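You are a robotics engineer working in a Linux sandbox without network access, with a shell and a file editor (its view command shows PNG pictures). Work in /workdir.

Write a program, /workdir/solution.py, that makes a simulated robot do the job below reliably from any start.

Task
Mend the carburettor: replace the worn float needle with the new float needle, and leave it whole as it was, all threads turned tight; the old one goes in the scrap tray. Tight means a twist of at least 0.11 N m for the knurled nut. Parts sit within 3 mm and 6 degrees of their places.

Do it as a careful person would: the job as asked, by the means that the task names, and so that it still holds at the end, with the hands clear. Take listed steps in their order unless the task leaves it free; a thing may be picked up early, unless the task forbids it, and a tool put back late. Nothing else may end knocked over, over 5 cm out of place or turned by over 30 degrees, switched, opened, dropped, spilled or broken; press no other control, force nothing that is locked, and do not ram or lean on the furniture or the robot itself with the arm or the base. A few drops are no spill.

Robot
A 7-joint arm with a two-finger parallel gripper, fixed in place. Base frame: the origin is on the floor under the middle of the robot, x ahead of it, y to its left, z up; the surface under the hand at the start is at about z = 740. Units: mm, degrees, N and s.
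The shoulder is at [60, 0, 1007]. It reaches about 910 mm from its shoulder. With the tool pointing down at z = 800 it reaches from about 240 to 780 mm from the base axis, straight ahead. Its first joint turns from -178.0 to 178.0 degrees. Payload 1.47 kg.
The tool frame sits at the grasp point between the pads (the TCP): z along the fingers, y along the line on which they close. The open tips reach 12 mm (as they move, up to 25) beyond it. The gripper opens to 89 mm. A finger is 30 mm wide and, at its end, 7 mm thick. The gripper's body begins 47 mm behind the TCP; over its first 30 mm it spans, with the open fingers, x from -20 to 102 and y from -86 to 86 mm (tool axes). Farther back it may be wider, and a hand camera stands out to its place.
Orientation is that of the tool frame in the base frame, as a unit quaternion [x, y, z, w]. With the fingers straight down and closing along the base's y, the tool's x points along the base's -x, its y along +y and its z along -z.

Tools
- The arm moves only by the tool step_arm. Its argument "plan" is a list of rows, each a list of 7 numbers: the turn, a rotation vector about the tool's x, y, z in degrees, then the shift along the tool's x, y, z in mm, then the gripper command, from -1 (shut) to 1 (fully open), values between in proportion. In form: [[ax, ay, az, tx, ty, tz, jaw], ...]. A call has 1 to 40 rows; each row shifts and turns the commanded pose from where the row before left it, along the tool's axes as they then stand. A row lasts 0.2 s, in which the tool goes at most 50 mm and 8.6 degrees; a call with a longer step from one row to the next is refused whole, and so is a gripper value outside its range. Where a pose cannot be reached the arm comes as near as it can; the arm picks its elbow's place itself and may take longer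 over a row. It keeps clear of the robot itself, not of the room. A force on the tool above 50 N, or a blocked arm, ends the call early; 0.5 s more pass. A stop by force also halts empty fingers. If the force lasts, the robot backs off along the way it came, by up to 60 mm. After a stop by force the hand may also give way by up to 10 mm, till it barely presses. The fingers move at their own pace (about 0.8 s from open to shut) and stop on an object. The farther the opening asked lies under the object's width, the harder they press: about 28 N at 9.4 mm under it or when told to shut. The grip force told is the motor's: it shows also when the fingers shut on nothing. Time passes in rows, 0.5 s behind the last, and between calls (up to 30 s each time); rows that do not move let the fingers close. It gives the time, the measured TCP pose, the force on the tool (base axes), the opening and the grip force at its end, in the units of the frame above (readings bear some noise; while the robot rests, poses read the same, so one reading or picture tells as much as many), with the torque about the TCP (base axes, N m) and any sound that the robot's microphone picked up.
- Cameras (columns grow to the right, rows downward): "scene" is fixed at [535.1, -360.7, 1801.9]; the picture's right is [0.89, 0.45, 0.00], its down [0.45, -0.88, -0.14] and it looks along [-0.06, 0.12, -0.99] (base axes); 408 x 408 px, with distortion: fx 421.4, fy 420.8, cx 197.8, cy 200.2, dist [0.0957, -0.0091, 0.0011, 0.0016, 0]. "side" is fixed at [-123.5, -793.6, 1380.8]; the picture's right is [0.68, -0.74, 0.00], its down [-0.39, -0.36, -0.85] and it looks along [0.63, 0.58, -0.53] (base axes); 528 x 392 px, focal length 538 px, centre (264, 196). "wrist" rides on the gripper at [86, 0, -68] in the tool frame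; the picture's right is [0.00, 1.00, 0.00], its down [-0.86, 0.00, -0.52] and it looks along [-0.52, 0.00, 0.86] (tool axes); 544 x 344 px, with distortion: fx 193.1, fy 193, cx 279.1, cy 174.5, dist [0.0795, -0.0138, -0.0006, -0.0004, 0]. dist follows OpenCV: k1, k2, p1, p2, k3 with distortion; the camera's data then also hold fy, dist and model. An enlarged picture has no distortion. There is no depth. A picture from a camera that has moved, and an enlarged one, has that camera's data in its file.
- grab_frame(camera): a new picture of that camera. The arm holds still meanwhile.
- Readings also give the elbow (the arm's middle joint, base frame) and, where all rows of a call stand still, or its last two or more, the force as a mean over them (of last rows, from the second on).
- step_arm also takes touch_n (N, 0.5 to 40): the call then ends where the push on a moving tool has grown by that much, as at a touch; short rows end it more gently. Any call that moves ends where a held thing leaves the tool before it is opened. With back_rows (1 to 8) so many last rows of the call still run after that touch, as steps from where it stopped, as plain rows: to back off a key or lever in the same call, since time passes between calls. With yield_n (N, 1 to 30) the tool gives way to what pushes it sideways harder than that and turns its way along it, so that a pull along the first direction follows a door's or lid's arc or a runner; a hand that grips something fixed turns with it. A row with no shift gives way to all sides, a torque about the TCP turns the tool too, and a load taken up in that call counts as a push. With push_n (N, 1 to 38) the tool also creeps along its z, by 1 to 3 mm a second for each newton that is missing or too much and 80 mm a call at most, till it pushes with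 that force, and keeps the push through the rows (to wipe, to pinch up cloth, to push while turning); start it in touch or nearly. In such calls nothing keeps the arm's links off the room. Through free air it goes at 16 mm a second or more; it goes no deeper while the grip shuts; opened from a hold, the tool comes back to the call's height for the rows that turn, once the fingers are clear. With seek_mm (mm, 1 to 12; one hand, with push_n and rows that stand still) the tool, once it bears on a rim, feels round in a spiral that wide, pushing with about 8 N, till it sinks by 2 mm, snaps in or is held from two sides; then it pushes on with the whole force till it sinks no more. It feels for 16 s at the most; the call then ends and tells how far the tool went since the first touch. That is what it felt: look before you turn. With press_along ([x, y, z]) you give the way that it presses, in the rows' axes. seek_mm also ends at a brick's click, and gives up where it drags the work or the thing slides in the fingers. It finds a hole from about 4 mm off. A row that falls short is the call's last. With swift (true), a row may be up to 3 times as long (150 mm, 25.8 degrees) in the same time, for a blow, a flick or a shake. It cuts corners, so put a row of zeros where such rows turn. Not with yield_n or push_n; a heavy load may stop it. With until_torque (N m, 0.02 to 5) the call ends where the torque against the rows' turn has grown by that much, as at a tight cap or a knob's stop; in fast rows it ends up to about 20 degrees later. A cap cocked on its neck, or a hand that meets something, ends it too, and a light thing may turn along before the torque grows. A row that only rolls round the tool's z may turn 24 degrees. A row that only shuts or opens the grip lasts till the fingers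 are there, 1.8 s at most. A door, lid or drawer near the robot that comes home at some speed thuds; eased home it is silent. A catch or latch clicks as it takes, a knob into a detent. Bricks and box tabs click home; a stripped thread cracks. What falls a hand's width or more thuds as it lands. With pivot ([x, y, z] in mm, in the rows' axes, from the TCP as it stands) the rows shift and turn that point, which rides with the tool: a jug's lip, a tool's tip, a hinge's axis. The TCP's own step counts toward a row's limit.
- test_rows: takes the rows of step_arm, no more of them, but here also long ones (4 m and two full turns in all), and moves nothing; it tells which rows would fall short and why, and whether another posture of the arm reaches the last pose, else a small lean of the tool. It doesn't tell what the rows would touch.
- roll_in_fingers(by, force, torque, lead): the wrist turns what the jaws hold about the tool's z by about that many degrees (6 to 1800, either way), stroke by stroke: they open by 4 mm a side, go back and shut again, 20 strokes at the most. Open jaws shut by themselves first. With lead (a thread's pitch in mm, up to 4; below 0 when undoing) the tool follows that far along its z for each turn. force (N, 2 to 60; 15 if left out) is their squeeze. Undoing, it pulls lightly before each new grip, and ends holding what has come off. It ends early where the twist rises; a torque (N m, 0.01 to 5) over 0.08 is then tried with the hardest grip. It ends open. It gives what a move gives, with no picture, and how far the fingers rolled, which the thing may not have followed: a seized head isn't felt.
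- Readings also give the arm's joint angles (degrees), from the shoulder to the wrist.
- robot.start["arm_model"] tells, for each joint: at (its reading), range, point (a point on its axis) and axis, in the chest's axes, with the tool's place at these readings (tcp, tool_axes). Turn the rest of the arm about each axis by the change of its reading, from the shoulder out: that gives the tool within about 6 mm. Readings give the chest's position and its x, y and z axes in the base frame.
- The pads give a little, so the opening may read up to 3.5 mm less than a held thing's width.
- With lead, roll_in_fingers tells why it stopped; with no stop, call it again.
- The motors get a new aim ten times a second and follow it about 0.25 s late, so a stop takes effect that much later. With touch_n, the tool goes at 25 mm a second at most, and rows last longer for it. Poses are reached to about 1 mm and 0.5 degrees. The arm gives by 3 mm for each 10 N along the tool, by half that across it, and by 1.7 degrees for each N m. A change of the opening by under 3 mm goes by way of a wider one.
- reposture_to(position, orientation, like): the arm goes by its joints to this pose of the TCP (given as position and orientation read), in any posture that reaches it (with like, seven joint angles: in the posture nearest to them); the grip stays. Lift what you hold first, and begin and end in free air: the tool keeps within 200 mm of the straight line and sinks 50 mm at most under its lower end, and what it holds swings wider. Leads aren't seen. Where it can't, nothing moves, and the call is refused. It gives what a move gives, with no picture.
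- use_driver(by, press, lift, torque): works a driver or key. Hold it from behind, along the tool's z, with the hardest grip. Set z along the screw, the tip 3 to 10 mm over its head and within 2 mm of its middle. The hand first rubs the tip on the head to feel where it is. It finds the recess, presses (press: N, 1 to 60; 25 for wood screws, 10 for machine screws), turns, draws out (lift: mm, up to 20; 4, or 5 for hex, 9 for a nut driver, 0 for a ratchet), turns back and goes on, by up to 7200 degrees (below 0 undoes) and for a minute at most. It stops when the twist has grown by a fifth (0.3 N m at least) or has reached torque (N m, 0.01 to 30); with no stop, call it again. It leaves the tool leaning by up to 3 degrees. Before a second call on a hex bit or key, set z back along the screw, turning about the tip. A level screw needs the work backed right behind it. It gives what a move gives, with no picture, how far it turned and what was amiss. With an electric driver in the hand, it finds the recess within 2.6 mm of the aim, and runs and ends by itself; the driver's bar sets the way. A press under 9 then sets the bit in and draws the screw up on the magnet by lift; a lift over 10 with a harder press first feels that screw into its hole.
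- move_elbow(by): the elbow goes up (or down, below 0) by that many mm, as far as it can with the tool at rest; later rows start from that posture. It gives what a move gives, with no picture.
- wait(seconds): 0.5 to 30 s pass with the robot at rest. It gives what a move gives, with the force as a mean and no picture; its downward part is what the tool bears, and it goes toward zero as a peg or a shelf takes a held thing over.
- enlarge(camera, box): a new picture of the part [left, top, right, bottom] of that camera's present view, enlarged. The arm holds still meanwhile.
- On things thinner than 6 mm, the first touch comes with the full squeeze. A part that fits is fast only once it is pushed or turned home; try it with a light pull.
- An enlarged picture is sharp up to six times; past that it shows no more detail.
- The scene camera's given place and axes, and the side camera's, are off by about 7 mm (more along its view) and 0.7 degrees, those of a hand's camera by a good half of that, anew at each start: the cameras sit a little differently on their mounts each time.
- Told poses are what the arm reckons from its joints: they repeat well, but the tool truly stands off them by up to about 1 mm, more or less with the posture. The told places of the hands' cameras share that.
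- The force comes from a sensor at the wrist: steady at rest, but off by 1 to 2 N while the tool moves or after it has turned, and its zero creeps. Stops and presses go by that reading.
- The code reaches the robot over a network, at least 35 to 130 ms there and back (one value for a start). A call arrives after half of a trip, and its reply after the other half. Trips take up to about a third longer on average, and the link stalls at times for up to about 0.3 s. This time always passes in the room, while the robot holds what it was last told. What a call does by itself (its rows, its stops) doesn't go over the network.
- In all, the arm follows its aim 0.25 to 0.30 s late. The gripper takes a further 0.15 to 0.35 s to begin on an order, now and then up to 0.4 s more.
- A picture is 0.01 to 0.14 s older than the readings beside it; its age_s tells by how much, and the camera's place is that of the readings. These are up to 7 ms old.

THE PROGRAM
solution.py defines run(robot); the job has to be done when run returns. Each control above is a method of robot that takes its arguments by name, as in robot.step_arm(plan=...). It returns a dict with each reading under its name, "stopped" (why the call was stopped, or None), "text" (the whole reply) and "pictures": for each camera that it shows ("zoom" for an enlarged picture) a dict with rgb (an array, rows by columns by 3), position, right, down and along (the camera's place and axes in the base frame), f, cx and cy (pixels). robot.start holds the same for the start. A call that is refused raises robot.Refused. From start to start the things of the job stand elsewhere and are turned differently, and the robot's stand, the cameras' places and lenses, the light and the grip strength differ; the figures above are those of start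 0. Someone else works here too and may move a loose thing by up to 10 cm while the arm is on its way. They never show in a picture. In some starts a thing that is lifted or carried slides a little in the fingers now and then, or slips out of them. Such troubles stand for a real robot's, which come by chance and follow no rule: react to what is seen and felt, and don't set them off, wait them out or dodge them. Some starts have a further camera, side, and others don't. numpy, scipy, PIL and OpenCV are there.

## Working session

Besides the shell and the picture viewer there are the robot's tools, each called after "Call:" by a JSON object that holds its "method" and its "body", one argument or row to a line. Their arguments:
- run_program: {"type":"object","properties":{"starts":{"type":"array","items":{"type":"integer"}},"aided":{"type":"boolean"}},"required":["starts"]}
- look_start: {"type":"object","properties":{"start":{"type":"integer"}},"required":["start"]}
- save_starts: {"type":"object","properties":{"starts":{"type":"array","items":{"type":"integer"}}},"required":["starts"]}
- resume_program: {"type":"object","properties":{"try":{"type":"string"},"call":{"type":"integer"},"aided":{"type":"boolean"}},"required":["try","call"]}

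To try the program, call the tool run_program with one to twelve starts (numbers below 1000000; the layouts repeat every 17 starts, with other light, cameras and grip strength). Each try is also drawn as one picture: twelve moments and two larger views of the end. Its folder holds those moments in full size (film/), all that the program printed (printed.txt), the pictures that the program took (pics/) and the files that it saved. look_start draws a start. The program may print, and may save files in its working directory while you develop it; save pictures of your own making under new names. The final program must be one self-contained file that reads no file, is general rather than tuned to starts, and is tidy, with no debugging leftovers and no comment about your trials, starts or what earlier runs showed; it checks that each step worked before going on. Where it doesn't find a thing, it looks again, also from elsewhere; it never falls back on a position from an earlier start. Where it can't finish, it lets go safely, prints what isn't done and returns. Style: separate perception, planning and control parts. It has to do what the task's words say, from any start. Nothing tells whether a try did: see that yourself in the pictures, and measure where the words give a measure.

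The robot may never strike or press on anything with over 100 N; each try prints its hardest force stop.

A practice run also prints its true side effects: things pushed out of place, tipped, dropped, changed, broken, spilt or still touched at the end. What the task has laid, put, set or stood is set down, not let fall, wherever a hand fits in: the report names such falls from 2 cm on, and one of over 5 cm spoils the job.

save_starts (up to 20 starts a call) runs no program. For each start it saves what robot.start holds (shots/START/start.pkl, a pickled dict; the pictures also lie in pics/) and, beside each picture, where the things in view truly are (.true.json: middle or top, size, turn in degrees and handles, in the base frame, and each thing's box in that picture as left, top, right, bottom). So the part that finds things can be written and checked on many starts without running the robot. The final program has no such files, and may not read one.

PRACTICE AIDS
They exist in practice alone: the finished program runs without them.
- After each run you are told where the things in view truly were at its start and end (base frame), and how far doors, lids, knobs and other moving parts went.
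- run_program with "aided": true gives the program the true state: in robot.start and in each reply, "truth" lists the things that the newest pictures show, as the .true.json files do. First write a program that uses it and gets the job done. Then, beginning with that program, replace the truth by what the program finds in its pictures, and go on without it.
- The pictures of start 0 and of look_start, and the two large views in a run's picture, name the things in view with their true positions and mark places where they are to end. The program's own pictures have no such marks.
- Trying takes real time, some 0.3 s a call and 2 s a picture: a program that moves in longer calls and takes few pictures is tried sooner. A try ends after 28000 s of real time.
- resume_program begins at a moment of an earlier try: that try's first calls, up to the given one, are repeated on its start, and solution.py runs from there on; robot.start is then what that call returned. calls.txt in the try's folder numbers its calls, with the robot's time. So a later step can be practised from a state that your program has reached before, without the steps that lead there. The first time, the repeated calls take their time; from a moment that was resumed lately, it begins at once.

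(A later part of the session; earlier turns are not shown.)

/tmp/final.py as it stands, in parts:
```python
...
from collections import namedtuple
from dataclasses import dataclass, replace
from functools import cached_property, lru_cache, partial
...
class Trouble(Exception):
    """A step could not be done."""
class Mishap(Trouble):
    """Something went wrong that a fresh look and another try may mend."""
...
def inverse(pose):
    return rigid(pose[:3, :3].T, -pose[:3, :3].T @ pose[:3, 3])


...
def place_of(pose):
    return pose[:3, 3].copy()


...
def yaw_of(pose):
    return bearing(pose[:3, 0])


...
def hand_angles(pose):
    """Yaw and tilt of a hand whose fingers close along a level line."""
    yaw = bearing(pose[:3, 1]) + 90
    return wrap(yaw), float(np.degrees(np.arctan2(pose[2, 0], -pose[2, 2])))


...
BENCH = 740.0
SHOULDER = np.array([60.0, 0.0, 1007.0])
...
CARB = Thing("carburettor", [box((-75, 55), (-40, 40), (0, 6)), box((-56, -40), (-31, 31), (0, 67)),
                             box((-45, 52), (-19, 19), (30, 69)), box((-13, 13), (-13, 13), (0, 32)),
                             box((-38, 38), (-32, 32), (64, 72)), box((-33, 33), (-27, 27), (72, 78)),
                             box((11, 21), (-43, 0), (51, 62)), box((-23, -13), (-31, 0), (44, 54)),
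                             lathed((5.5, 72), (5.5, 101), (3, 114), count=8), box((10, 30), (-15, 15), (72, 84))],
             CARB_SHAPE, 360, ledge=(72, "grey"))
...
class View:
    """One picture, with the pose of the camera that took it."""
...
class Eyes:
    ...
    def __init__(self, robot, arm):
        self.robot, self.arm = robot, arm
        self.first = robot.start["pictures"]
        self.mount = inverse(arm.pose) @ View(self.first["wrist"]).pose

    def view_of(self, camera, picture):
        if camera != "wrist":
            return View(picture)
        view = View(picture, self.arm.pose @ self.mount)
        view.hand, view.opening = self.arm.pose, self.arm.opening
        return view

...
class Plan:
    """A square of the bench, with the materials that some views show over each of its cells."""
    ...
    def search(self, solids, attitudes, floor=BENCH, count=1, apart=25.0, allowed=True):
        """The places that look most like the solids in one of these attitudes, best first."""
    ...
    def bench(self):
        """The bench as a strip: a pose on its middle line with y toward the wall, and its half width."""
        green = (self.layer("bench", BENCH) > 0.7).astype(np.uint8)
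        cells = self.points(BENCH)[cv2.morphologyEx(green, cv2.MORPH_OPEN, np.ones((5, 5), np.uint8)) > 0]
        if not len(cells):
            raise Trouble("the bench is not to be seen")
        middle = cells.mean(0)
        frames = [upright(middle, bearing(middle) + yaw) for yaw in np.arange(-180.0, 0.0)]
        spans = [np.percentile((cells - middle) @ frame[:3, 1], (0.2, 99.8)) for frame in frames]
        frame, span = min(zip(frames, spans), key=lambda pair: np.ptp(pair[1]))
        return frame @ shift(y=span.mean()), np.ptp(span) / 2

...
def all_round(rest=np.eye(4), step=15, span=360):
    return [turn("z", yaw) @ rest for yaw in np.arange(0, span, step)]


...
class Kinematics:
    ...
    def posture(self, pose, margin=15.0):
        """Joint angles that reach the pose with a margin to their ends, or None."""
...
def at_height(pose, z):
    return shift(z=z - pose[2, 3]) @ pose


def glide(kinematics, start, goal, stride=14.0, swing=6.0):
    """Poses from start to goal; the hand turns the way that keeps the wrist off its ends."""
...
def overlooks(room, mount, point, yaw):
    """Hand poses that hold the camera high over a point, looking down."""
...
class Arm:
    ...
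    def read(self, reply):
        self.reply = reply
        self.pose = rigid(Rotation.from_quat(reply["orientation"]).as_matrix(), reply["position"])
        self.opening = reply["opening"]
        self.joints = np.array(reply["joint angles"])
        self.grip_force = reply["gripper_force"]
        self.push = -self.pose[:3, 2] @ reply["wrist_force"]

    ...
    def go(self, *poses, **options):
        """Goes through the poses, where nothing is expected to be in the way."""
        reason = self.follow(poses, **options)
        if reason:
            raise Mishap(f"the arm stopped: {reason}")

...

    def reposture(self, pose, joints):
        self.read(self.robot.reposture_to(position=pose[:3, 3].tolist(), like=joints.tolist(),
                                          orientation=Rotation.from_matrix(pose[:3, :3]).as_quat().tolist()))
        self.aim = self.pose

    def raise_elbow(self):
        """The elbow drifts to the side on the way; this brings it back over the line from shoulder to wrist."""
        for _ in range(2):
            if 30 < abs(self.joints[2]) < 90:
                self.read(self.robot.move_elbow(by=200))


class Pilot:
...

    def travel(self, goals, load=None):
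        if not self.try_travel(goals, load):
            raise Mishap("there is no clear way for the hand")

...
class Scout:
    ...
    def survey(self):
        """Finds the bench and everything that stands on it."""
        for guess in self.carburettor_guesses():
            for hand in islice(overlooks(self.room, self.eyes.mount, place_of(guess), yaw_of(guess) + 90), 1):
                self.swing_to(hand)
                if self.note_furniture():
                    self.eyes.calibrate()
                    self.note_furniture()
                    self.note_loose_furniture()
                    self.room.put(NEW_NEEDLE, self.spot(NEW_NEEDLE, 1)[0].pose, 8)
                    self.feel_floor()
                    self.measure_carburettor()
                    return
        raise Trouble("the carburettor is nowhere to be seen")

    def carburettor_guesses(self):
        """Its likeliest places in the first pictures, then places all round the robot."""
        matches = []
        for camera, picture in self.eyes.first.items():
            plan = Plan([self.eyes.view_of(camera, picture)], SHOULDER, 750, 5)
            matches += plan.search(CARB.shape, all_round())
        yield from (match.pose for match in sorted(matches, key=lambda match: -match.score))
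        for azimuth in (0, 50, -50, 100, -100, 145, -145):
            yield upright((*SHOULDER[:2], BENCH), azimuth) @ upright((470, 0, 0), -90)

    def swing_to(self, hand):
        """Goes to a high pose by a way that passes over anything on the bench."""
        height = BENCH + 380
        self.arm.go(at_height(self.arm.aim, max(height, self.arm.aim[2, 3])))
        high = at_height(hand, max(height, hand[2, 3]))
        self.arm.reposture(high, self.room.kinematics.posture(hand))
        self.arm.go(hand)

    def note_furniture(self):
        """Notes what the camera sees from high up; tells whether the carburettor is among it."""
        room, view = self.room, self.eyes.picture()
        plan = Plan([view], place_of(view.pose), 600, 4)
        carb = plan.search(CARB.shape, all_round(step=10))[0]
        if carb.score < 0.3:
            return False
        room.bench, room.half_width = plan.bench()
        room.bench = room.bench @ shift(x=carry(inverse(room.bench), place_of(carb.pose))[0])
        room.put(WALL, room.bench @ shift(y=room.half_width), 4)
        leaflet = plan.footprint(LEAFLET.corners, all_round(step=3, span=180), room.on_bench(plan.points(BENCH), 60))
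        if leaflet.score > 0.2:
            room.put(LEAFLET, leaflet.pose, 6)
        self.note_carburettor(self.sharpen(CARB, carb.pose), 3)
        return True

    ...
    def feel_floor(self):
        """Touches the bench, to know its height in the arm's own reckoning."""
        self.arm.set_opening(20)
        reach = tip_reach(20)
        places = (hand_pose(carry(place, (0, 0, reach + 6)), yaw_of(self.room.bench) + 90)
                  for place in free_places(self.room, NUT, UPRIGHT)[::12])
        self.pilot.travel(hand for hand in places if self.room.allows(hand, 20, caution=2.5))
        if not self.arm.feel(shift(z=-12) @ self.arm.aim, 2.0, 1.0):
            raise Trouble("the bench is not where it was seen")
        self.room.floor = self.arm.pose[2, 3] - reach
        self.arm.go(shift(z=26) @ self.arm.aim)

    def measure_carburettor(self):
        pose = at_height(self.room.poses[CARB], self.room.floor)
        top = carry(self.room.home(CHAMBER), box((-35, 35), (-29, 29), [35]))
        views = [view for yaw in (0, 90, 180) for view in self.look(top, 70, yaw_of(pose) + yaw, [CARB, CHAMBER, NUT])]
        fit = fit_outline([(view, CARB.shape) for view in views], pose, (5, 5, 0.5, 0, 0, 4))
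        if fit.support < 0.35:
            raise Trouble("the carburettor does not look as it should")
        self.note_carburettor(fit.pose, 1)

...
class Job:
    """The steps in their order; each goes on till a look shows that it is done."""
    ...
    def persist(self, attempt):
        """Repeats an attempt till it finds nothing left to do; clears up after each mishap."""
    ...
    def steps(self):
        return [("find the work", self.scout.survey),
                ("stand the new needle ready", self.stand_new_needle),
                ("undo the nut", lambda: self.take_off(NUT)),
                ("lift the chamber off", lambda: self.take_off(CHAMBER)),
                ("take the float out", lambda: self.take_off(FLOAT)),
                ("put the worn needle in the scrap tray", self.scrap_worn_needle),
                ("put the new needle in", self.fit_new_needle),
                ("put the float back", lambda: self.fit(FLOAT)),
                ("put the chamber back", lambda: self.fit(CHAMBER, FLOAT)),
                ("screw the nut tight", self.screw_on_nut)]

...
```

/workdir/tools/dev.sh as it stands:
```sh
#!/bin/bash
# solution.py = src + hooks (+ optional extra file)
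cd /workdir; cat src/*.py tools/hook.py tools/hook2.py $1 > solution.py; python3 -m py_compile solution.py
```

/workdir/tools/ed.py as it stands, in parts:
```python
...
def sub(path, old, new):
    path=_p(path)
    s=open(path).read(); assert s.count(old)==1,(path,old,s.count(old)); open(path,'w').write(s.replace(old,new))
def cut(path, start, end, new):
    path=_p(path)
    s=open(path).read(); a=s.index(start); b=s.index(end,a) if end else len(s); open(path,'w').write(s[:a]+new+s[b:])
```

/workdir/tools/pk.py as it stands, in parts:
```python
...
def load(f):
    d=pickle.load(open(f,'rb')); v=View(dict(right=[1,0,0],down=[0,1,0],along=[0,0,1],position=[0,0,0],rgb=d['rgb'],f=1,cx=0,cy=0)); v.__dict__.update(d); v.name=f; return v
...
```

```bash
cd /workdir && cat tools/ed.py; cat tools/hook.py; cat tools/hook2.py
```

```text
import os
def _p(path): return '/workdir/'+path if os.path.exists('/workdir/'+path) else '/workdir/src/%s.py'%path
def sub(path, old, new):
    path=_p(path)
    s=open(path).read(); assert s.count(old)==1,(path,old,s.count(old)); open(path,'w').write(s.replace(old,new))
def cut(path, start, end, new):
    path=_p(path)
    s=open(path).read(); a=s.index(start); b=s.index(end,a) if end else len(s); open(path,'w').write(s[:a]+new+s[b:])


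# ---------------- dev hook
import pickle as _pk, time as _time, sys as _sys, traceback as _tb
np.set_printoptions(precision=1,suppress=True,linewidth=200)
TRUTH={}; TAG=[None]; _N=[0]; JOB=[None]; VERB=[1]
class _Spy:
    def __init__(s,r): s._r=r; s.start=r.start; s.Refused=r.Refused; s.n=0; s.jm=0; s._t(r.start); s.last=r.start; s.log=open('log.txt','w')
    def _t(s,r):
        for t in r.get('truth',[]): TRUTH[t['name']]=dict(t,at=s.n)
    def __getattr__(s,name):
        f=getattr(s._r,name)
        def call(**kw):
            r=f(**kw); s.n+=1; s._t(r)
            fr=_sys._getframe(1); st=[]
            while fr and len(st)<4: st.append(fr.f_code.co_name); fr=fr.f_back
            if 'position' in r:
                s.last=r; s.jm=np.maximum(s.jm,np.abs(r['joint angles'])[[2,6]]); R=Rotation.from_quat(r['orientation']).as_matrix()
                s.log.write('%d t%.0f %s %s n%d %s p%s a%s F%s T%s op%.1f g%.0f j%s %s\n'%(s.n,r['time_s'],name,'<'.join(st),len(kw.get('plan',[])),{k:v for k,v in kw.items() if k not in('plan','position','orientation','like')},np.array(r['position']),np.array(hand_angles(rigid(R))),np.array(r['wrist_force']),np.round(r['wrist_torque'],2).tolist(),r['opening'],r['gripper_force'],np.array(r['joint angles'])[[2,6]],(r.get('stopped') or '').replace('the force on the tool changed by as much as was asked; the commanded pose now lies on the row\'s line, as far along as the tool got','TOUCH'))); s.log.flush()
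            if r.get('stopped') and 'as was asked' not in str(r['stopped']) and 'torque' not in str(r['stopped']): say('%s STOPPED: %s'%(name,r['stopped']))
            if 'sound' in r.get('text','').lower() or r.get('sound'): say('SOUND',r.get('sound') or r['text'][-200:])
            return r
        return call
_SAID=[]
def say(*a):
    m='[%d t%.0f] '%(SPY[0].n,SPY[0].last.get('time_s',0))+' '.join(map(str,a)); open('said.txt','a').write(m+'\n')
    if any(k in m for k in('END','Traceback','File ','SOUND','STOPPED')): print(m[:700])
    SPY[0].log.write('   # '+' '.join(map(str,a))+'\n')
def _save(v,cam):
    d=dict(v.__dict__); d['truth']={k:t for k,t in TRUTH.items()}; d['cam']=cam; d['call']=SPY[0].n
    if JOB[0]: d['poses']={k.name:p for k,p in JOB[0].room.poses.items()}; d['floor']=JOB[0].room.floor
    fr=_sys._getframe(2); tag=fr.f_code.co_name
    while tag in('look','look_twice','<listcomp>','<genexpr>'): fr=fr.f_back; tag=fr.f_code.co_name
    th=fr.f_locals.get('thing'); tag+='_'+th.name.replace(' ','') if th else ''
    name='d%03d_%s'%(_N[0],TAG[0] or tag); _N[0]+=1
    _pk.dump(d,open(name+'.pkl','wb')); v.name=name
    return v
SPY=[None]
_p,_c=Eyes.picture,Eyes.close_up
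Eyes.picture=lambda s,camera='wrist':_save(_p(s,camera),camera)
Eyes.close_up=lambda s,point,radius,camera='wrist':_save(_c(s,point,radius,camera),camera)
def spy(robot):
    SPY[0]=_Spy(robot); return SPY[0]
def true_pose(name):
    t=TRUTH[name]; return upright((*t['centre'][:2],t['foot_top_z'][0]),t['yaw'])
_TN={'nut':'knurled nut','chamber':'float chamber','float':'twin float','new needle':'new float needle','worn needle':'worn float needle','scrap tray':'scrap tray','needle block':'needle block','leaflet':'carburettor leaflet'}
def rel(p):
    r=JOB[0].room; C=r.poses.get(CARB,np.eye(4)); q=inverse(C)@p
    return '%s y%.0f up%.2f'%(q[:3,3],yaw_of(q),q[2,2])
def terr(thing,pose):
    t=TRUTH.get(_TN.get(thing.name))
    if not t or pose is None or t['at']<SPY[0].n-1 or 'centre' not in t: return ''
    return 'err %s'%(carry(pose,thing.middle)-t['centre'])
def _wrap(owner,name,post):
    f=getattr(owner,name) if not isinstance(owner,dict) else owner[name]
    def g(*a,**k):
        t0=_time.process_time()
        try: r=f(*a,**k)
        except Trouble as e:
            if not getattr(e,'said',0): say('RAISE in',name,repr(e)); e.said=1
            raise
        m=post(r,*a,**k)
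        if m: say(name,m)
        return r
    if isinstance(owner,dict): owner[name]=g
    else: setattr(owner,name,g)
_G=globals(); _last=[None]
def _fo(r,*a,**k): _last[0]=r
_wrap(_G,'fit_outline',_fo)
_wrap(Eyes,'calibrate',lambda r,s:'%.2f %s'%(_last[0].support,place_of(s.mount)))
_wrap(Scout,'feel_floor',lambda r,s:'%.2f'%s.room.floor)
_wrap(Scout,'measure_carburettor',lambda r,s:'%.2f %s z%.1f'%(_last[0].support,terr(CHAMBER,s.room.poses[CHAMBER]),s.room.poses[CARB][2,3]))
_wrap(Scout,'spot',lambda r,s,t,c:t.name+' '+' | '.join('%.2f %s'%(m.score,rel(m.pose)) for m in r))
_rc=recognise
def recognise(v,t,*a,**k):
    fits=sorted(_rc(v,t,*a,**k),key=lambda f:-f.support); r=likeliest(fits); tr=TRUTH.get(_TN.get(t.name),{})
    say('recognise %s %.2f %s %s true tilt %s next %s %s'%(t.name,r.support,rel(r.pose) if fits else '',terr(t,r.pose),tr.get('tilt'),'%.2f/%.0f'%(fits[1].support,fits[1].pose[2,2]) if len(fits)>1 else '-',v[0].name[:4])); return fits
_wrap(_G,'confirm',lambda r,v,t,*a,**k:'%s %.2f %s %s %s'%(t.name,_last[0].support,rel(_last[0].pose),terr(t,_last[0].pose),v[0].name[:4]))
_ak=askew
def askew(v,t,p):
    fits=list(_ak(v,t,p)); r=likeliest(fits); say('askew %s %.2f %s %s plausible %s %s'%(t.name,r.support,rel(r.pose),terr(t,r.pose),[int(is_plausible(v,t,f.pose)) for f in fits],v[0].name[:4])); return fits
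_wrap(Pilot,'try_travel',lambda r,*a,**k:None if r else 'NO WAY')
def _ha(p): q=inverse(JOB[0].room.poses[CARB])@p; return 'yaw %.0f tilt %.0f'%hand_angles(q)
_wrap(Handler,'take',lambda r,s,t,src,g:'%s %s op %.1f'%(t.name,_ha(src@g.frame),s.arm.opening))
_wrap(_G,'slide_in_hand',lambda r,v,t,p:'%s %.2f shift %s %s %s'%(t.name,_last[0].support,r,terr(t,_last[0].pose),v.name[:4]))
_wrap(Handler,'lower',lambda r,s,goal:'%s %s %s short %.1f'%(s.thing.name,rel(goal),_ha(goal@s.grip.frame),r))
_wrap(_G,'tip_astray',lambda r,v,p:'%.2f %s %s'%(r,terr(NEW_NEEDLE,p),v.name[:4]))
_wrap(Handler,'shove',lambda r,s,t,m:'SHOVE %s %s'%(_ha(m.start),m.way))
_wrap(Handler,'recover',lambda r,s:'done')
_wrap(Scout,'note_loose_furniture',lambda r,s:' '.join('%s %s'%(t.name,rel(s.room.poses[t])[:-7]) for t in r))
for _n in ('undo','do_up','start_thread'): _wrap(Wrench,_n,lambda r,s:'done range %.0f'%(s.high-s.low))
_wrap(Pilot,'travel',lambda *a:None)
_run=run
def run(robot):
    robot=spy(robot); _i=Job.__init__
    def init(s,r): _i(s,r); JOB[0]=s
    Job.__init__=init
    t0=_time.process_time()
    try: _run(robot)
    except Exception: say(_tb.format_exc()[-900:])
    say('END cpu %.0f j3max %.0f j7max %.0f'%(_time.process_time()-t0,*SPY[0].jm))
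_st=Arm.settle
def _settle(s):
    e=inverse(s.aim)@s.pose; SPY[0].log.write('   # aim error %s %s\n'%(place_of(s.pose)-place_of(s.aim),Rotation.from_matrix(e[:3,:3]).as_rotvec(degrees=True))); _st(s)
Arm.settle=_settle
```

```bash
cd /workdir && python3 - <<'E'
import sys; sys.path.insert(0,'tools')
from ed import *
sub('30_perception','''        self.mount = inverse(arm.pose) @ View(self.first["wrist"]).pose
''','''        self.mount = inverse(arm.pose) @ View(self.first["wrist"]).pose
        self.first_views = [self.view_of(camera, picture) for camera, picture in self.first.items()]
''')
sub('31_plan','raise Trouble("the bench is not to be seen")','raise Mishap("the bench is not to be seen")')
cut('50_control','    def reposture(','    def raise_elbow','''    def reposture(self, pose, joints):
        """Goes to the pose in about this posture; tells whether the arm found a way."""
        try:
            self.read(self.robot.reposture_to(position=pose[:3, 3].tolist(), like=joints.tolist(),
                                              orientation=Rotation.from_matrix(pose[:3, :3]).as_quat().tolist()))
        except self.robot.Refused:
            return False
        self.aim = self.pose
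        return True

''')
sub('50_control','''            if 30 < abs(self.joints[2]) < 90:
                self.read(self.robot.move_elbow(by=200))
''','''            if 30 < abs(self.joints[2]) < 90:
                with suppress(self.robot.Refused):
                    self.read(self.robot.move_elbow(by=200))
''')
sub('00_head','from dataclasses','from contextlib import suppress\nfrom dataclasses')
sub('50_control','''    def travel(self, goals, load=None):
''','''    def swing_to(self, hand):
        """Goes to a high pose over anything on the bench; the elbow goes up as far along the way as it can."""
        arm, kinematics, height = self.arm, self.room.kinematics, BENCH + 380
        arm.go(at_height(arm.aim, max(height, arm.aim[2, 3])))
        high = at_height(hand, max(height, hand[2, 3]))
        for pose in glide(kinematics, arm.aim, high)[::-5]:
            joints = kinematics.posture(pose, -15.0)
            if joints is not None and arm.reposture(pose, joints):
                break
        arm.go(*glide(kinematics, arm.aim, high), hand)

    def travel(self, goals, load=None):
''')
cut('52_scout','    def swing_to','    def note_furniture','')
sub('52_scout','self.swing_to(hand)','self.pilot.swing_to(hand)')
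sub('52_scout','''                    self.measure_carburettor()
                    return
''','''                    self.measure_carburettor()
                    return True
''')
sub('52_scout','''        matches = []
        for camera, picture in self.eyes.first.items():
            plan = Plan([self.eyes.view_of(camera, picture)], SHOULDER, 750, 5)
            matches += plan.search(CARB.shape, all_round())
''','''        matches = [Plan([view], SHOULDER, 750, 5).search(CARB.shape, all_round())[0] for view in self.eyes.first_views]
''')
sub('52_scout','raise Trouble("the bench is not where','raise Mishap("the bench is not where')
sub('52_scout','raise Trouble("the carburettor does not look','raise Mishap("the carburettor does not look')
sub('60_job','("find the work", self.scout.survey)','("find the work", lambda: self.persist(self.scout.survey))')
E
cat src/*.py > /tmp/final.py; awk 'length>120' /tmp/final.py
cat > /tmp/t243.py <<'E'
import pickle,sys,types,numpy as np
exec(open('/tmp/final.py').read())
np.set_printoptions(precision=0,suppress=True,linewidth=200)
for s in sys.argv[1:]:
    st=pickle.load(open(f'shots/{s}/start.pkl','rb'))
    robot=types.SimpleNamespace(start=st)
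    job=Job(robot); k=job.room.kinematics
    g=next(job.scout.carburettor_guesses())
    hand=next(overlooks(job.room, job.eyes.mount, place_of(g), yaw_of(g) + 90))
    a=at_height(job.arm.aim,max(1120,job.arm.aim[2,3])); high=at_height(hand,max(1120,hand[2,3]))
    way=glide(k,a,high)
    print(s,np.array(st['joint angles']),k.posture(hand),k.posture(high,-15.),np.array(hand_angles(hand)),len(way),[None if k.posture(p,-15.) is None else int(k.posture(p,-15.)[6]) for p in way[::-5]])
print(k.limits)
E
python3 /tmp/t243.py 243 $(seq 0 16)
```

```text
243 [-95. -47.  44. 119.  31.  97. 122.] [-41. -43.   0. 146.  24.  55. -51.] [-42. -42.   0. 137.  23.  63. -49.] [ 0. 31.] 32 [-48, -1, 39, 70, 97, 122, 149]
0 [-43. -15.  23. 114.   6.  80. 158.] [-27. -41.   0. 146.  19.  48. -36.] [-28. -41.   0. 138.  17.  56. -34.] [ 0. 31.] 32 [-34, 13, 50, 79, 105, 130, 157]
1 [  68.  -56.  -48.  127.  -38.   95. -149.] [ 38. -27.   0. 138.   6.  38. -11.] [ 38. -28.   0. 130.   5.  47. -10.] [45. 31.] 39 [-9, 29, 58, 81, 101, 120, 139, 159]
2 [-48. -31.  -0. 124.  -0.  87. 131.] [-18. -49.   0. 151.  12.  49. -23.] [-18. -48.   0. 142.  11.  57. -22.] [ 0. 31.] 32 [-21, 16, 46, 69, 89, 108, 127]
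3 [  40.  -10.   -5.  108.   -1.   82. -145.] [ 15. -23.   0. 134.  22.  44. -42.] [ 15. -24.   0. 126.  19.  52. -39.] [45. 31.] 25 [-38, -65, -86, -107, -128]
4 [-30. -11. -11. 100.  -2.  90. 139.] [-19. -48.   0. 151.  13.  49. -25.] [-19. -47.   0. 142.  12.  57. -23.] [ 0. 31.] 32 [-23, 15, 45, 68, 89, 110, 132]
5 [-48.   1.  -2.  97.   0.  82. 130.] [-40. -42.   0. 146.  24.  54. -51.] [-41. -41.   0. 137.  23.  62. -48.] [ 0. 31.] 32 [-48, -8, 27, 54, 78, 101, 124]
6 [  70.    3.    1.   90.   -0.   87. -110.] [ 29. -26.   0. 137.  13.  40. -23.] [ 29. -26.   0. 129.  11.  48. -21.] [45. 31.] 25 [-21, -45, -63, -79, -95]
7 [  69.  -32.  -31.  116.  -16.   92. -138.] [ 29. -32.   0. 141.  12.  41. -23.] [ 28. -32.   0. 133.  11.  50. -21.] [45. 31.] 25 [-21, -57, -84, -109, -134]
8 [  43.    2.    2.   98.   -0.   80. -135.] [ 33. -21.   0. 133.  10.  38. -19.] [ 32. -22.   0. 125.   9.  47. -17.] [45. 31.] 25 [-17, -49, -73, -94, -116]
9 [-93. -46.  45. 114.  31. 101. 128.] [-49. -37.   0. 142.  28.  57. -61.] [-50. -37.   0. 133.  26.  65. -58.] [ 0. 31.] 32 [-57, -8, 35, 69, 98, 126, 155]
10 [100.  -6.   2. 101.   0.  86. -78.] [ 72. -24.   0. 136.  14.  40. -27.] [ 71. -25.   0. 128.  13.  49. -25.] [90. 31.] 17 [-24, -45, -61, -75]
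11 [-36. -21.   0. 112.   0.  89. 144.] [-45. -28.   0. 136.  27.  52. -58.] [-45. -28.   0. 128.  25.  60. -54.] [ 0. 31.] 32 [-54, -9, 30, 61, 88, 113, 139]
12 [-88.  10.  -1.  81.   0.  88.  90.] [-92. -18.   0. 128.  29.  52. -61.] [-92. -19.   0. 120.  26.  59. -57.] [-45.  31.] 25 [-56, -16, 19, 47, 71]
13 [  48.    3.    1.   99.    0.   78. -131.] [ 39. -20.   0. 133.   5.  37.  -9.] [ 39. -21.   0. 125.   4.  45.  -8.] [45. 31.] 25 [-8, -42, -67, -89, -112]
14 [  83.  -58.  -47.  123.  -39.  100. -136.] [ 37. -32.   0. 142.   6.  40. -11.] [ 37. -33.   0. 134.   5.  49. -10.] [45. 31.] 25 [-10, -55, -88, -118, -149]
15 [-74.  -3.  -1. 106.  -0.  77. 105.] [-22.  -3.   0. 101.  -8. 101. 158.] [-22.  -2.   0.  92.  -8. 108. 157.] [-180.   20.] 26 [156, 147, 136, 125, 114, 105]
16 [  61.  -30.  -30.  118.  -14.   88. -146.] [ 29.  -9.   0. 122.  14.  38. -25.] [ 28. -10.   0. 115.  12.  46. -23.] [45. 31.] 25 [-22, -57, -85, -111, -137]
[[-175.  175.]
 [-116.  118.]
 [-175.  175.]
 [  -3.  181.]
 [-175.  175.]
 [ -95.  178.]
 [-175.  175.]]
```

```bash
cd /workdir && tools/dev.sh
```

```text
(no output)
```

Call:
{"method": "run_program", "body": {
  "starts": [243,246,247,248,249,250,251,252,253,254,255,256]
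}}

```text
start 243: the program ran to its end; ended at 673 s after 373 calls; force stops 0; side effects: none; picture: runs/046_start243/film.png
truly, at the start (base frame, mm): new float needle middle [540.0, -18.0, 750.0], turned -8.0 degrees; float chamber middle [405.0, -185.0, 829.0], turned -90.0 degrees; knurled nut middle [405.0, -185.0, 854.0], turned -90.0 degrees; carb scrap top [375.0, -385.0, 744.0], turned -90.0 degrees; needle block middle [455.0, -15.0, 750.0], turned -90.0 degrees; scrap tray middle [375.0, -385.0, 752.0], turned -90.0 degrees
truly, at the end (base frame, mm): float chamber middle [405.0, -185.0, 829.0], turned -90.0 degrees; knurled nut middle [405.0, -185.0, 854.0], turned -147.0 degrees; worn float needle middle [372.0, -384.0, 754.0], turned -120.0 degrees; carb scrap top [375.0, -385.0, 744.0], turned -90.0 degrees; needle block middle [455.0, -15.0, 750.0], turned -90.0 degrees; scrap tray middle [375.0, -385.0, 752.0], turned -90.0 degrees; carburettor leaflet middle [541.0, -518.0, 873.0], turned -90.0 degrees
[373 t673] END cpu 38 j3max 45 j7max 123

start 246: the program ran to its end; ended at 721 s after 393 calls; force stops 1, the hardest at 96 N; side effects: none; picture: runs/046_start246/film.png
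truly, at the start (base frame, mm): float chamber middle [488.0, 297.0, 829.0], turned -45.0 degrees; knurled nut middle [488.0, 297.0, 854.0], turned -45.0 degrees; carb scrap top [552.0, 380.0, 744.0], turned -149.0 degrees
truly, at the end (base frame, mm): twin float middle [160.0, 478.0, 752.0], turned 0.0 degrees; float chamber middle [266.0, 415.0, 757.0], turned 0.0 degrees; knurled nut middle [361.0, 382.0, 747.0], turned 6.0 degrees; worn float needle middle [552.0, 379.0, 754.0], turned 31.0 degrees; carb scrap top [552.0, 380.0, 744.0], turned -149.0 degrees; needle block middle [403.0, 453.0, 750.0], turned -45.0 degrees; scrap tray middle [552.0, 380.0, 752.0], turned -149.0 degrees
[204 t407] step_arm STOPPED: stopped in row 15: the held thing left the tool; the commanded pose is now the measured one
Trying again: the arm stopped: stopped in row 15: the held thing left the tool; the commanded pose is now the measured one.
[348 t647] step_arm STOPPED: stopped in row 1: the force on the tool passed its limit at 96 N (the readings are from after the stop); the commanded pose is now the measured one
Stopped: the new needle is nowhere to be seen. Not done: put the new needle in; put the float back; put the chamber back; screw the nut tight.
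[393 t720] END cpu 82 j3max 46 j7max 156

start 247: the program ran to its end; ended at 640 s after 340 calls; force stops 0; side effects: none; picture: runs/046_start247/film.png
truly, at the start (base frame, mm): float chamber middle [405.0, -235.0, 829.0], turned -90.0 degrees; knurled nut middle [405.0, -235.0, 854.0], turned -90.0 degrees; carb scrap top [375.0, -435.0, 744.0], turned -90.0 degrees; needle block middle [455.0, -65.0, 750.0], turned -90.0 degrees
truly, at the end (base frame, mm): float chamber middle [405.0, -235.0, 829.0], turned -90.0 degrees; knurled nut middle [405.0, -235.0, 854.0], turned 29.0 degrees; worn float needle middle [374.0, -435.0, 754.0], turned -121.0 degrees; carb scrap top [375.0, -435.0, 744.0], turned -90.0 degrees; needle block middle [455.0, -65.0, 750.0], turned -90.0 degrees; scrap tray middle [375.0, -435.0, 752.0], turned -90.0 degrees; carburettor leaflet middle [549.0, -580.0, 873.0], turned -90.0 degrees
[340 t640] END cpu 36 j3max 74 j7max 133

start 248: the program ran to its end; ended at 824 s after 423 calls; force stops 0; side effects: none; picture: runs/046_start248/film.png
truly, at the start (base frame, mm): new float needle middle [100.0, 562.0, 743.0], turned -105.0 degrees; float chamber middle [185.0, 505.0, 829.0], turned 0.0 degrees; knurled nut middle [185.0, 505.0, 854.0], turned 0.0 degrees; carb scrap top [385.0, 475.0, 744.0], turned 0.0 degrees; scrap tray middle [385.0, 475.0, 752.0], turned 0.0 degrees
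truly, at the end (base frame, mm): new float needle middle [201.0, 505.0, 822.0], turned 92.0 degrees; float chamber middle [185.0, 505.0, 829.0], turned 0.0 degrees; knurled nut middle [185.0, 505.0, 854.0], turned 151.0 degrees; worn float needle middle [385.0, 478.0, 754.0], turned 0.0 degrees; carb scrap top [385.0, 475.0, 744.0], turned 0.0 degrees; needle block middle [15.0, 555.0, 750.0], turned 0.0 degrees; scrap tray middle [385.0, 475.0, 752.0], turned 0.0 degrees; carburettor leaflet middle [530.0, 648.0, 873.0], turned 0.0 degrees
[423 t824] END cpu 46 j3max 35 j7max 145

start 249: the program ran to its end; ended at 668 s after 359 calls; force stops 0; side effects: none; picture: runs/046_start249/film.png
truly, at the start (base frame, mm): float chamber middle [455.0, -235.0, 829.0], turned -90.0 degrees; knurled nut middle [455.0, -235.0, 854.0], turned -90.0 degrees; carb scrap top [425.0, -435.0, 744.0], turned -90.0 degrees; needle block middle [505.0, -65.0, 750.0], turned -90.0 degrees; scrap tray middle [425.0, -435.0, 752.0], turned -90.0 degrees
truly, at the end (base frame, mm): float chamber middle [455.0, -235.0, 829.0], turned -90.0 degrees; knurled nut middle [455.0, -235.0, 854.0], turned -163.0 degrees; worn float needle middle [422.0, -434.0, 754.0], turned -134.0 degrees; carb scrap top [425.0, -435.0, 744.0], turned -90.0 degrees; needle block middle [505.0, -65.0, 750.0], turned -90.0 degrees; scrap tray middle [425.0, -435.0, 752.0], turned -90.0 degrees; carburettor leaflet middle [594.0, -567.0, 873.0], turned -89.0 degrees
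[107 t191] step_arm STOPPED: stopped in row 11: the held thing left the tool; the commanded pose is now the measured one
Trying again: the arm stopped: stopped in row 11: the held thing left the tool; the commanded pose is now the measured one.
Trying again: the float has slipped.
[145 t264] step_arm STOPPED: stopped in row 1: the held thing left the tool; the commanded pose is now the measured one
[278 t513] step_arm STOPPED: stopped in row 8: the held thing left the tool; the commanded pose is now the measured one
Trying again: the arm stopped: stopped in row 8: the held thing left the tool; the commanded pose is now the measured one.
[359 t668] END cpu 40 j3max 44 j7max 145

start 250: the program ran to its end; ended at 696 s after 380 calls; force stops 0; side effects: none; picture: runs/046_start250/film.png
truly, at the start (base frame, mm): float chamber middle [155.0, -488.0, 829.0], turned -135.0 degrees; knurled nut middle [155.0, -488.0, 854.0], turned -135.0 degrees; carb scrap top [-7.0, -608.0, 744.0], turned -135.0 degrees; scrap tray middle [-7.0, -608.0, 752.0], turned -135.0 degrees; carburettor leaflet middle [-3.0, -826.0, 873.0], turned -135.0 degrees; needle block middle [311.0, -403.0, 750.0], turned -135.0 degrees
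truly, at the end (base frame, mm): float chamber middle [156.0, -488.0, 829.0], turned -135.0 degrees; knurled nut middle [155.0, -488.0, 854.0], turned -169.0 degrees; worn float needle middle [-6.0, -608.0, 754.0], turned -166.0 degrees; carb scrap top [-7.0, -608.0, 744.0], turned -135.0 degrees; needle block middle [311.0, -403.0, 750.0], turned -135.0 degrees; scrap tray middle [-7.0, -608.0, 752.0], turned -135.0 degrees; carburettor leaflet middle [-3.0, -826.0, 873.0], turned -135.0 degrees
[247 t461] step_arm STOPPED: stopped in row 8: the held thing left the tool; the commanded pose is now the measured one
Trying again: the arm stopped: stopped in row 8: the held thing left the tool; the commanded pose is now the measured one.
[380 t696] END cpu 49 j3max 65 j7max 155

start 251: the program ran to its end; ended at 830 s after 439 calls; force stops 0; side effects: none; picture: runs/046_start251/film.png
truly, at the start (base frame, mm): new float needle middle [487.0, 275.0, 743.0], turned 146.0 degrees; float chamber middle [453.0, 332.0, 829.0], turned -45.0 degrees; knurled nut middle [453.0, 332.0, 854.0], turned -45.0 degrees; carb scrap top [573.0, 170.0, 744.0], turned -45.0 degrees; scrap tray middle [573.0, 170.0, 752.0], turned -45.0 degrees
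truly, at the end (base frame, mm): new float needle middle [464.0, 321.0, 822.0], turned 1.0 degrees; float chamber middle [453.0, 332.0, 829.0], turned -45.0 degrees; knurled nut middle [453.0, 332.0, 854.0], turned -102.0 degrees; worn float needle middle [572.0, 169.0, 754.0], turned -75.0 degrees; carb scrap top [573.0, 170.0, 744.0], turned -45.0 degrees; needle block middle [368.0, 488.0, 750.0], turned -45.0 degrees; scrap tray middle [573.0, 170.0, 752.0], turned -45.0 degrees; carburettor leaflet middle [803.0, 185.0, 873.0], turned -46.0 degrees
[439 t830] END cpu 55 j3max 47 j7max 149

start 252: the program ran to its end; ended at 709 s after 367 calls; force stops 0; side effects: none; picture: runs/046_start252/film.png
truly, at the start (base frame, mm): new float needle middle [348.0, 369.0, 743.0], turned -141.0 degrees; float chamber middle [417.0, 297.0, 829.0], turned -45.0 degrees; knurled nut middle [417.0, 297.0, 854.0], turned -45.0 degrees; carb scrap top [537.0, 134.0, 744.0], turned -45.0 degrees; scrap tray middle [537.0, 134.0, 752.0], turned -45.0 degrees; carburettor leaflet middle [753.0, 152.0, 873.0], turned -46.0 degrees
truly, at the end (base frame, mm): float chamber middle [417.0, 297.0, 829.0], turned -45.0 degrees; knurled nut middle [417.0, 297.0, 854.0], turned -70.0 degrees; worn float needle middle [537.0, 134.0, 754.0], turned -75.0 degrees; carb scrap top [537.0, 134.0, 744.0], turned -45.0 degrees; needle block middle [332.0, 453.0, 750.0], turned -45.0 degrees; scrap tray middle [537.0, 134.0, 752.0], turned -45.0 degrees; carburettor leaflet middle [753.0, 152.0, 873.0], turned -46.0 degrees
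[367 t708] END cpu 42 j3max 48 j7max 151

start 253: the program ran to its end; ended at 704 s after 375 calls; force stops 0; side effects: none; picture: runs/046_start253/film.png
truly, at the start (base frame, mm): new float needle middle [334.0, -54.0, 750.0], turned -119.0 degrees; float chamber middle [405.0, -185.0, 829.0], turned -90.0 degrees; knurled nut middle [405.0, -185.0, 854.0], turned -90.0 degrees; carb scrap top [375.0, -385.0, 744.0], turned -90.0 degrees; scrap tray middle [375.0, -385.0, 752.0], turned -90.0 degrees; carburettor leaflet middle [543.0, -500.0, 873.0], turned -92.0 degrees; needle block middle [455.0, -15.0, 750.0], turned -90.0 degrees
truly, at the end (base frame, mm): float chamber middle [406.0, -185.0, 829.0], turned -90.0 degrees; knurled nut middle [405.0, -185.0, 854.0], turned -138.0 degrees; worn float needle middle [377.0, -382.0, 754.0], turned -120.0 degrees; carb scrap top [375.0, -385.0, 744.0], turned -90.0 degrees; needle block middle [455.0, -15.0, 750.0], turned -90.0 degrees; scrap tray middle [375.0, -385.0, 752.0], turned -90.0 degrees; carburettor leaflet middle [543.0, -500.0, 873.0], turned -92.0 degrees
Trying again: the fingers have not closed on the float.
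[375 t704] END cpu 48 j3max 53 j7max 144

start 254: the program ran to its end; ended at 654 s after 331 calls; force stops 0; side effects: none; picture: runs/046_start254/film.png
truly, at the start (base frame, mm): new float needle middle [415.0, 378.0, 750.0], turned -26.0 degrees; float chamber middle [559.0, 297.0, 829.0], turned -45.0 degrees; knurled nut middle [559.0, 297.0, 854.0], turned -45.0 degrees; carb scrap top [642.0, 371.0, 744.0], turned 53.0 degrees
truly, at the end (base frame, mm): float chamber middle [559.0, 297.0, 829.0], turned -45.0 degrees; knurled nut middle [559.0, 297.0, 854.0], turned 31.0 degrees; carb scrap top [642.0, 371.0, 744.0], turned 53.0 degrees; scrap tray middle [642.0, 371.0, 752.0], turned 53.0 degrees; needle block middle [474.0, 453.0, 750.0], turned -45.0 degrees; carburettor leaflet middle [877.0, 142.0, 873.0], turned -50.0 degrees
[331 t654] END cpu 37 j3max 54 j7max 162

start 255: the program ran to its end; ended at 911 s after 481 calls; force stops 0; side effects: none; picture: runs/046_start255/film.png
truly, at the start (base frame, mm): new float needle middle [550.0, 105.0, 750.0], turned -127.0 degrees; float chamber middle [455.0, -135.0, 829.0], turned -90.0 degrees; knurled nut middle [455.0, -135.0, 854.0], turned -90.0 degrees; carb scrap top [550.0, -158.0, 744.0], turned -91.0 degrees; carburettor leaflet middle [585.0, -465.0, 873.0], turned -93.0 degrees
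truly, at the end (base frame, mm): new float needle middle [455.0, -151.0, 822.0], turned -166.0 degrees; float chamber middle [455.0, -135.0, 829.0], turned -90.0 degrees; knurled nut middle [455.0, -135.0, 854.0], turned 178.0 degrees; worn float needle middle [550.0, -160.0, 754.0], turned -121.0 degrees; carb scrap top [550.0, -158.0, 744.0], turned -91.0 degrees; scrap tray middle [550.0, -158.0, 752.0], turned -91.0 degrees; needle block middle [505.0, 35.0, 750.0], turned -90.0 degrees; carburettor leaflet middle [585.0, -465.0, 873.0], turned -93.0 degrees
[196 t365] step_arm STOPPED: stopped in row 15: the held thing left the tool; the commanded pose is now the measured one
Trying again: the arm stopped: stopped in row 15: the held thing left the tool; the commanded pose is now the measured one.
[320 t604] step_arm STOPPED: stopped in row 8: the held thing left the tool; the commanded pose is now the measured one
Trying again: the arm stopped: stopped in row 8: the held thing left the tool; the commanded pose is now the measured one.
[404 t759] step_arm STOPPED: stopped in row 6: the held thing left the tool; the commanded pose is now the measured one
Trying again: the arm stopped: stopped in row 6: the held thing left the tool; the commanded pose is now the measured one.
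[481 t911] END cpu 68 j3max 41 j7max 159

start 256: the program ran to its end; ended at 772 s after 393 calls; force stops 0; side effects: none; picture: runs/046_start256/film.png
truly, at the start (base frame, mm): new float needle middle [412.0, 259.0, 743.0], turned -162.0 degrees; float chamber middle [453.0, 332.0, 829.0], turned -45.0 degrees; knurled nut middle [453.0, 332.0, 854.0], turned -45.0 degrees; carb scrap top [573.0, 170.0, 744.0], turned -45.0 degrees; needle block middle [368.0, 488.0, 750.0], turned -45.0 degrees; scrap tray middle [573.0, 170.0, 752.0], turned -45.0 degrees
truly, at the end (base frame, mm): float chamber middle [453.0, 333.0, 829.0], turned -45.0 degrees; knurled nut middle [453.0, 332.0, 854.0], turned -78.0 degrees; worn float needle middle [570.0, 171.0, 754.0], turned -75.0 degrees; carb scrap top [573.0, 170.0, 744.0], turned -45.0 degrees; needle block middle [368.0, 488.0, 750.0], turned -45.0 degrees; scrap tray middle [573.0, 170.0, 752.0], turned -45.0 degrees; carburettor leaflet middle [794.0, 172.0, 873.0], turned -45.0 degrees
[280 t558] step_arm STOPPED: stopped in row 8: the held thing left the tool; the commanded pose is now the measured one
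Trying again: the arm stopped: stopped in row 8: the held thing left the tool; the commanded pose is now the measured one.
[393 t772] END cpu 46 j3max 59 j7max 131
```

```bash
cd /workdir; sed -n '24,200p' runs/046_start246/said.txt | cut -c1-230; sed -n '1,6p' runs/046_start246/said.txt; grep -n "^20[0-6] \|^34[0-9] \|^35[0-2] " runs/046_start246/log.txt | cut -c1-260; grep "worn" runs/046_start254/said.txt
```

```text
[179 t337] take worn needle yaw 0 tilt 0 op 7.2
[183 t352] lower worn needle [-12.4 104.1   4.2] y76 up1.00 yaw 76 tilt 0 short 0.4
[189 t358] note_loose_furniture scrap tray [-12.1 103.5   0.2] y76 needle block [-169.3   50.2    0.2] y-180
[193 t371] recognise worn needle 0.60 [-12.3 103.8   4. ] y45 up1.00  true tilt None next 0.33/0 d046
[197 t380] recognise new needle 0.57 [-66.6 -53.3   0.1] y44 up1.00  true tilt None next 0.18/0 d048
[202 t394] take new needle yaw -121 tilt 0 op 6.7
[204 t407] step_arm STOPPED: stopped in row 15: the held thing left the tool; the commanded pose is now the measured one
[204 t407] RAISE in try_travel Mishap('the arm stopped: stopped in row 15: the held thing left the tool; the commanded pose is now the measured one')
[206 t409] recover done
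[210 t418] confirm new needle 0.60 [16.  -0.3 68.9] y-0 up1.00  d050
[210 t418] recognise new needle 0.00   true tilt None next - d050
[214 t423] note_loose_furniture scrap tray [-12.8 103.1   0.2] y76 needle block [-169.6   49.9    0.2] y-180
[224 t427] spot new needle 0.49 [-322.9  -93.5    0.2] y45 up1.00 | 0.43 [ 298.4 -193.4    0.2] y45 up1.00 | 0.41 [ 181.7 -193.2    0.2] y45 up1.00
[232 t446] recognise new needle 0.18 [-278.   -83.3    0.2] y45 up1.00  true tilt None next 0.13/1 d063
[236 t457] recognise new needle 0.26 [ 343.9 -194.1    0.2] y45 up1.00  true tilt None next 0.26/1 d065
[240 t463] recognise new needle 0.28 [ 224.6 -193.9    0.2] y45 up1.00  true tilt None next 0.27/1 d067
[244 t474] confirm new needle 0.60 [16.  -0.5 69. ] y-0 up1.00  d069
[244 t474] recognise new needle 0.00   true tilt None next - d069
[248 t480] recognise new needle 0.00   true tilt None next - d071
[253 t493] recognise new needle 0.26 [-65.5 -17.9   6. ] y46 up1.00  true tilt None next 0.26/1 d073
[257 t502] recognise new needle 0.00   true tilt None next - d075
[261 t510] recognise new needle 0.00   true tilt None next - d077
[265 t518] recognise new needle 0.00   true tilt None next - d079
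[269 t524] note_loose_furniture scrap tray [-12.3 103.2   0.2] y76 needle block [-169.3   50.4    0.2] y-180
[279 t528] spot new needle 0.50 [-333.6  -82.4    0.2] y45 up1.00 | 0.43 [ 302.5 -194.1    0.2] y45 up1.00 | 0.40 [ 160.9 -193.8    0.2] y45 up1.00
[283 t543] recognise new needle 0.00   true tilt None next - d092
[288 t554] recognise new needle 0.26 [ 349.2 -196.7    0.2] y45 up1.00  true tilt None next 0.25/1 d094
[292 t561] recognise new needle 0.28 [ 206.8 -196.2    0.2] y45 up1.00  true tilt None next 0.26/1 d096
[296 t568] note_loose_furniture scrap tray [-10.7 102.4   0.2] y77 needle block [-170.9   50.6    0.2] y-180
[306 t572] spot new needle 0.43 [ 49.8 -33.    0.2] y45 up1.00 | 0.40 [-193.7  -78.4    0.2] y45 up1.00 | 0.34 [-59.1 -32.8   0.2] y45 up1.00
[310 t586] recognise new needle 0.21 [  5.8 -30.6   3.7] y-76 up0.00  true tilt None next - d109
[314 t595] recognise new needle 0.12 [-216.2  -45.4    0.2] y45 up1.00  true tilt None next 0.12/1 d111
[318 t603] recognise new needle 0.23 [-26.1 -50.1   0.2] y45 up1.00  true tilt None next 0.13/1 d113
[324 t612] note_loose_furniture scrap tray [-15.7 102.    0.2] y76 needle block [-169.2   50.6    0.2] y-180
[334 t616] spot new needle 0.52 [-70.2 -29.4   0.2] y45 up1.00 | 0.50 [-70.1  29.7   0.2] y45 up1.00 | 0.44 [105.9 169.4   0.2] y45 up1.00
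[338 t630] recognise new needle 0.31 [-37.1 -44.2   0.2] y44 up1.00  true tilt None next - d126
[342 t637] recognise new needle 0.28 [-28.9  46.    0.2] y45 up1.00  true tilt None next 0.22/1 d128
[344 t642] try_travel NO WAY
[344 t642] recognise new needle 0.00   true tilt None next - d130
[347 t644] note_loose_furniture scrap tray [ -9.6 104.7   0.2] y76
[348 t647] step_arm STOPPED: stopped in row 1: the force on the tool passed its limit at 96 N (the readings are from after the stop); the commanded pose is now the measured one
[357 t650] spot new needle 0.50 [49.9 35.   0.2] y45 up1.00 | 0.44 [-58.3  37.5   0.2] y45 up1.00 | 0.13 [-130.5   82.     0.2] y45 up1.00
[361 t666] recognise new needle 0.00   true tilt None next - d141
[365 t676] recognise new needle 0.00   true tilt None next - d143
[370 t684] note_loose_furniture scrap tray [-12.7 102.4   0.2] y77 needle block [-170.2   49.2    0.2] y-180
[380 t688] spot new needle 0.41 [-62.1 -35.1   0.2] y45 up1.00 | 0.40 [ 46.  -34.5   0.2] y45 up1.00 | 0.39 [-189.7  -72.2    0.2] y45 up1.00
[384 t702] recognise new needle 0.30 [-18.2 -46.8   0.2] y45 up1.00  true tilt None next 0.21/1 d156
[388 t710] recognise new needle 0.23 [  5.7 -30.6   3.7] y-76 up0.00  true tilt None next - d158
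[392 t718] recognise new needle 0.21 [-220.7  -98.6    0.2] y45 up1.00  true tilt None next 0.16/1 d160
[393 t720] END cpu 82 j3max 46 j7max 156
[11 t18] calibrate 0.73 [ 85.8  -1.5 -61.5]
[16 t18] note_loose_furniture scrap tray [-12.8 103.    0. ] y76 needle block [-169.8   50.2    0. ] y-180
[26 t27] spot new needle 0.76 [-66.3 -52.8   0. ] y45 up1.00
[30 t40] feel_floor 739.81
[36 t53] measure_carburettor 0.60  z739.6
[40 t60] recognise new needle 0.55 [-66.9 -53.3   0. ] y44 up1.00  true tilt None next 0.19/1 d021
213:200 t391 step_arm follow<feel<land<reach_for n11 {'touch_n': 3.0} p[394.2 304.  776.7] a[-166.     0.1] F[0. 0. 0.] T[-0.01, -0.01, 0.01] op20.0 g0 j[   1.7 -151.1] 
214:201 t392 step_arm set_opening<squeeze<take<g n1 {} p[394.2 304.  776.8] a[-166.     0.1] F[0.  0.  0.1] T[-0.01, 0.0, 0.0] op6.7 g28 j[   1.7 -151.1] 
215:202 t394 step_arm follow<feel<lift<take n6 {'touch_n': 12.0} p[394.5 304.  807.4] a[-166.     0.1] F[ 0.1  0.  -0.1] T[-0.01, 0.01, -0.01] op6.7 g27 j[   2.1 -151.3] 
217:203 t403 step_arm follow<try_travel<g<travel n40 {} p[392.8 209.6 891. ] a[-22.5  -0.1] F[-0.8 -0.2 -0.4] T[0.04, -0.14, -0.02] op6.7 g28 j[15.1 52.2] 
218:204 t407 step_arm follow<try_travel<g<travel n16 {} p[503.9 279.  881.6] a[-44.9  -0.1] F[-0.8 -0.2 -0.3] T[0.05, -0.13, -0.01] op0.0 g23 j[13.3 80.1] stopped in row 15: the held thing left the tool; the commanded pose is now the measured one
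221:205 t408 step_arm set_opening<release<recover<g n1 {} p[503.8 278.9 881.6] a[-44.9  -0.1] F[-0.7 -0.4 -0.2] T[0.06, -0.13, 0.0] op20.0 g0 j[13.3 80.1] 
222:206 t409 step_arm follow<go<release<recover n4 {} p[504.1 278.8 911.3] a[-44.9  -0.1] F[-0.8 -0.3 -0.3] T[0.04, -0.13, -0.02] op20.0 g0 j[13.4 79.6] 
345:341 t637 step_arm follow<try_travel<g<look n16 {} p[429.3 373.2 847.1] a[-14.    0.1] F[-0.8 -0.1 -0.4] T[0.04, -0.14, 0.0] op20.0 g0 j[ 6.2 61.2] 
348:343 t642 step_arm follow<try_travel<g<look n16 {} p[637.8 382.4 960.3] a[-43.9  20. ] F[-0.6  0.  -0.7] T[0.01, -0.12, 0.03] op20.0 g0 j[-4.8 85.9] 
352:345 t644 step_arm follow<try_travel<g<overlook n21 {} p[ 637.7  381.7 1018.9] a[-43.9  20.1] F[-0.6  0.  -0.3] T[0.01, -0.1, 0.02] op20.0 g0 j[-6.8 80.9] 
355:348 t647 step_arm set_opening<spot<g<guesses n1 {} p[ 644.2  381.1 1027.5] a[-39.6  21.3] F[-2.1 -2.8  2.7] T[0.33, -0.12, 0.14] op75.1 g0 j[-5.6 81.5] stopped in row 1: the force on the tool passed its limit at 96 N (the readings are from after the stop);
[168 t320] confirm worn needle 0.82 [15.7 -0.  71.7] y0 up1.00  d041
[174 t332] take worn needle yaw 0 tilt 0 op 7.2
[177 t345] lower worn needle [  5.  111.7   4.3] y38 up1.00 yaw 38 tilt 0 short 0.3
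[186 t359] recognise worn needle 0.65 [  5.4 112.3   4.3] y46 up1.00  true tilt None next 0.33/0 d045
```

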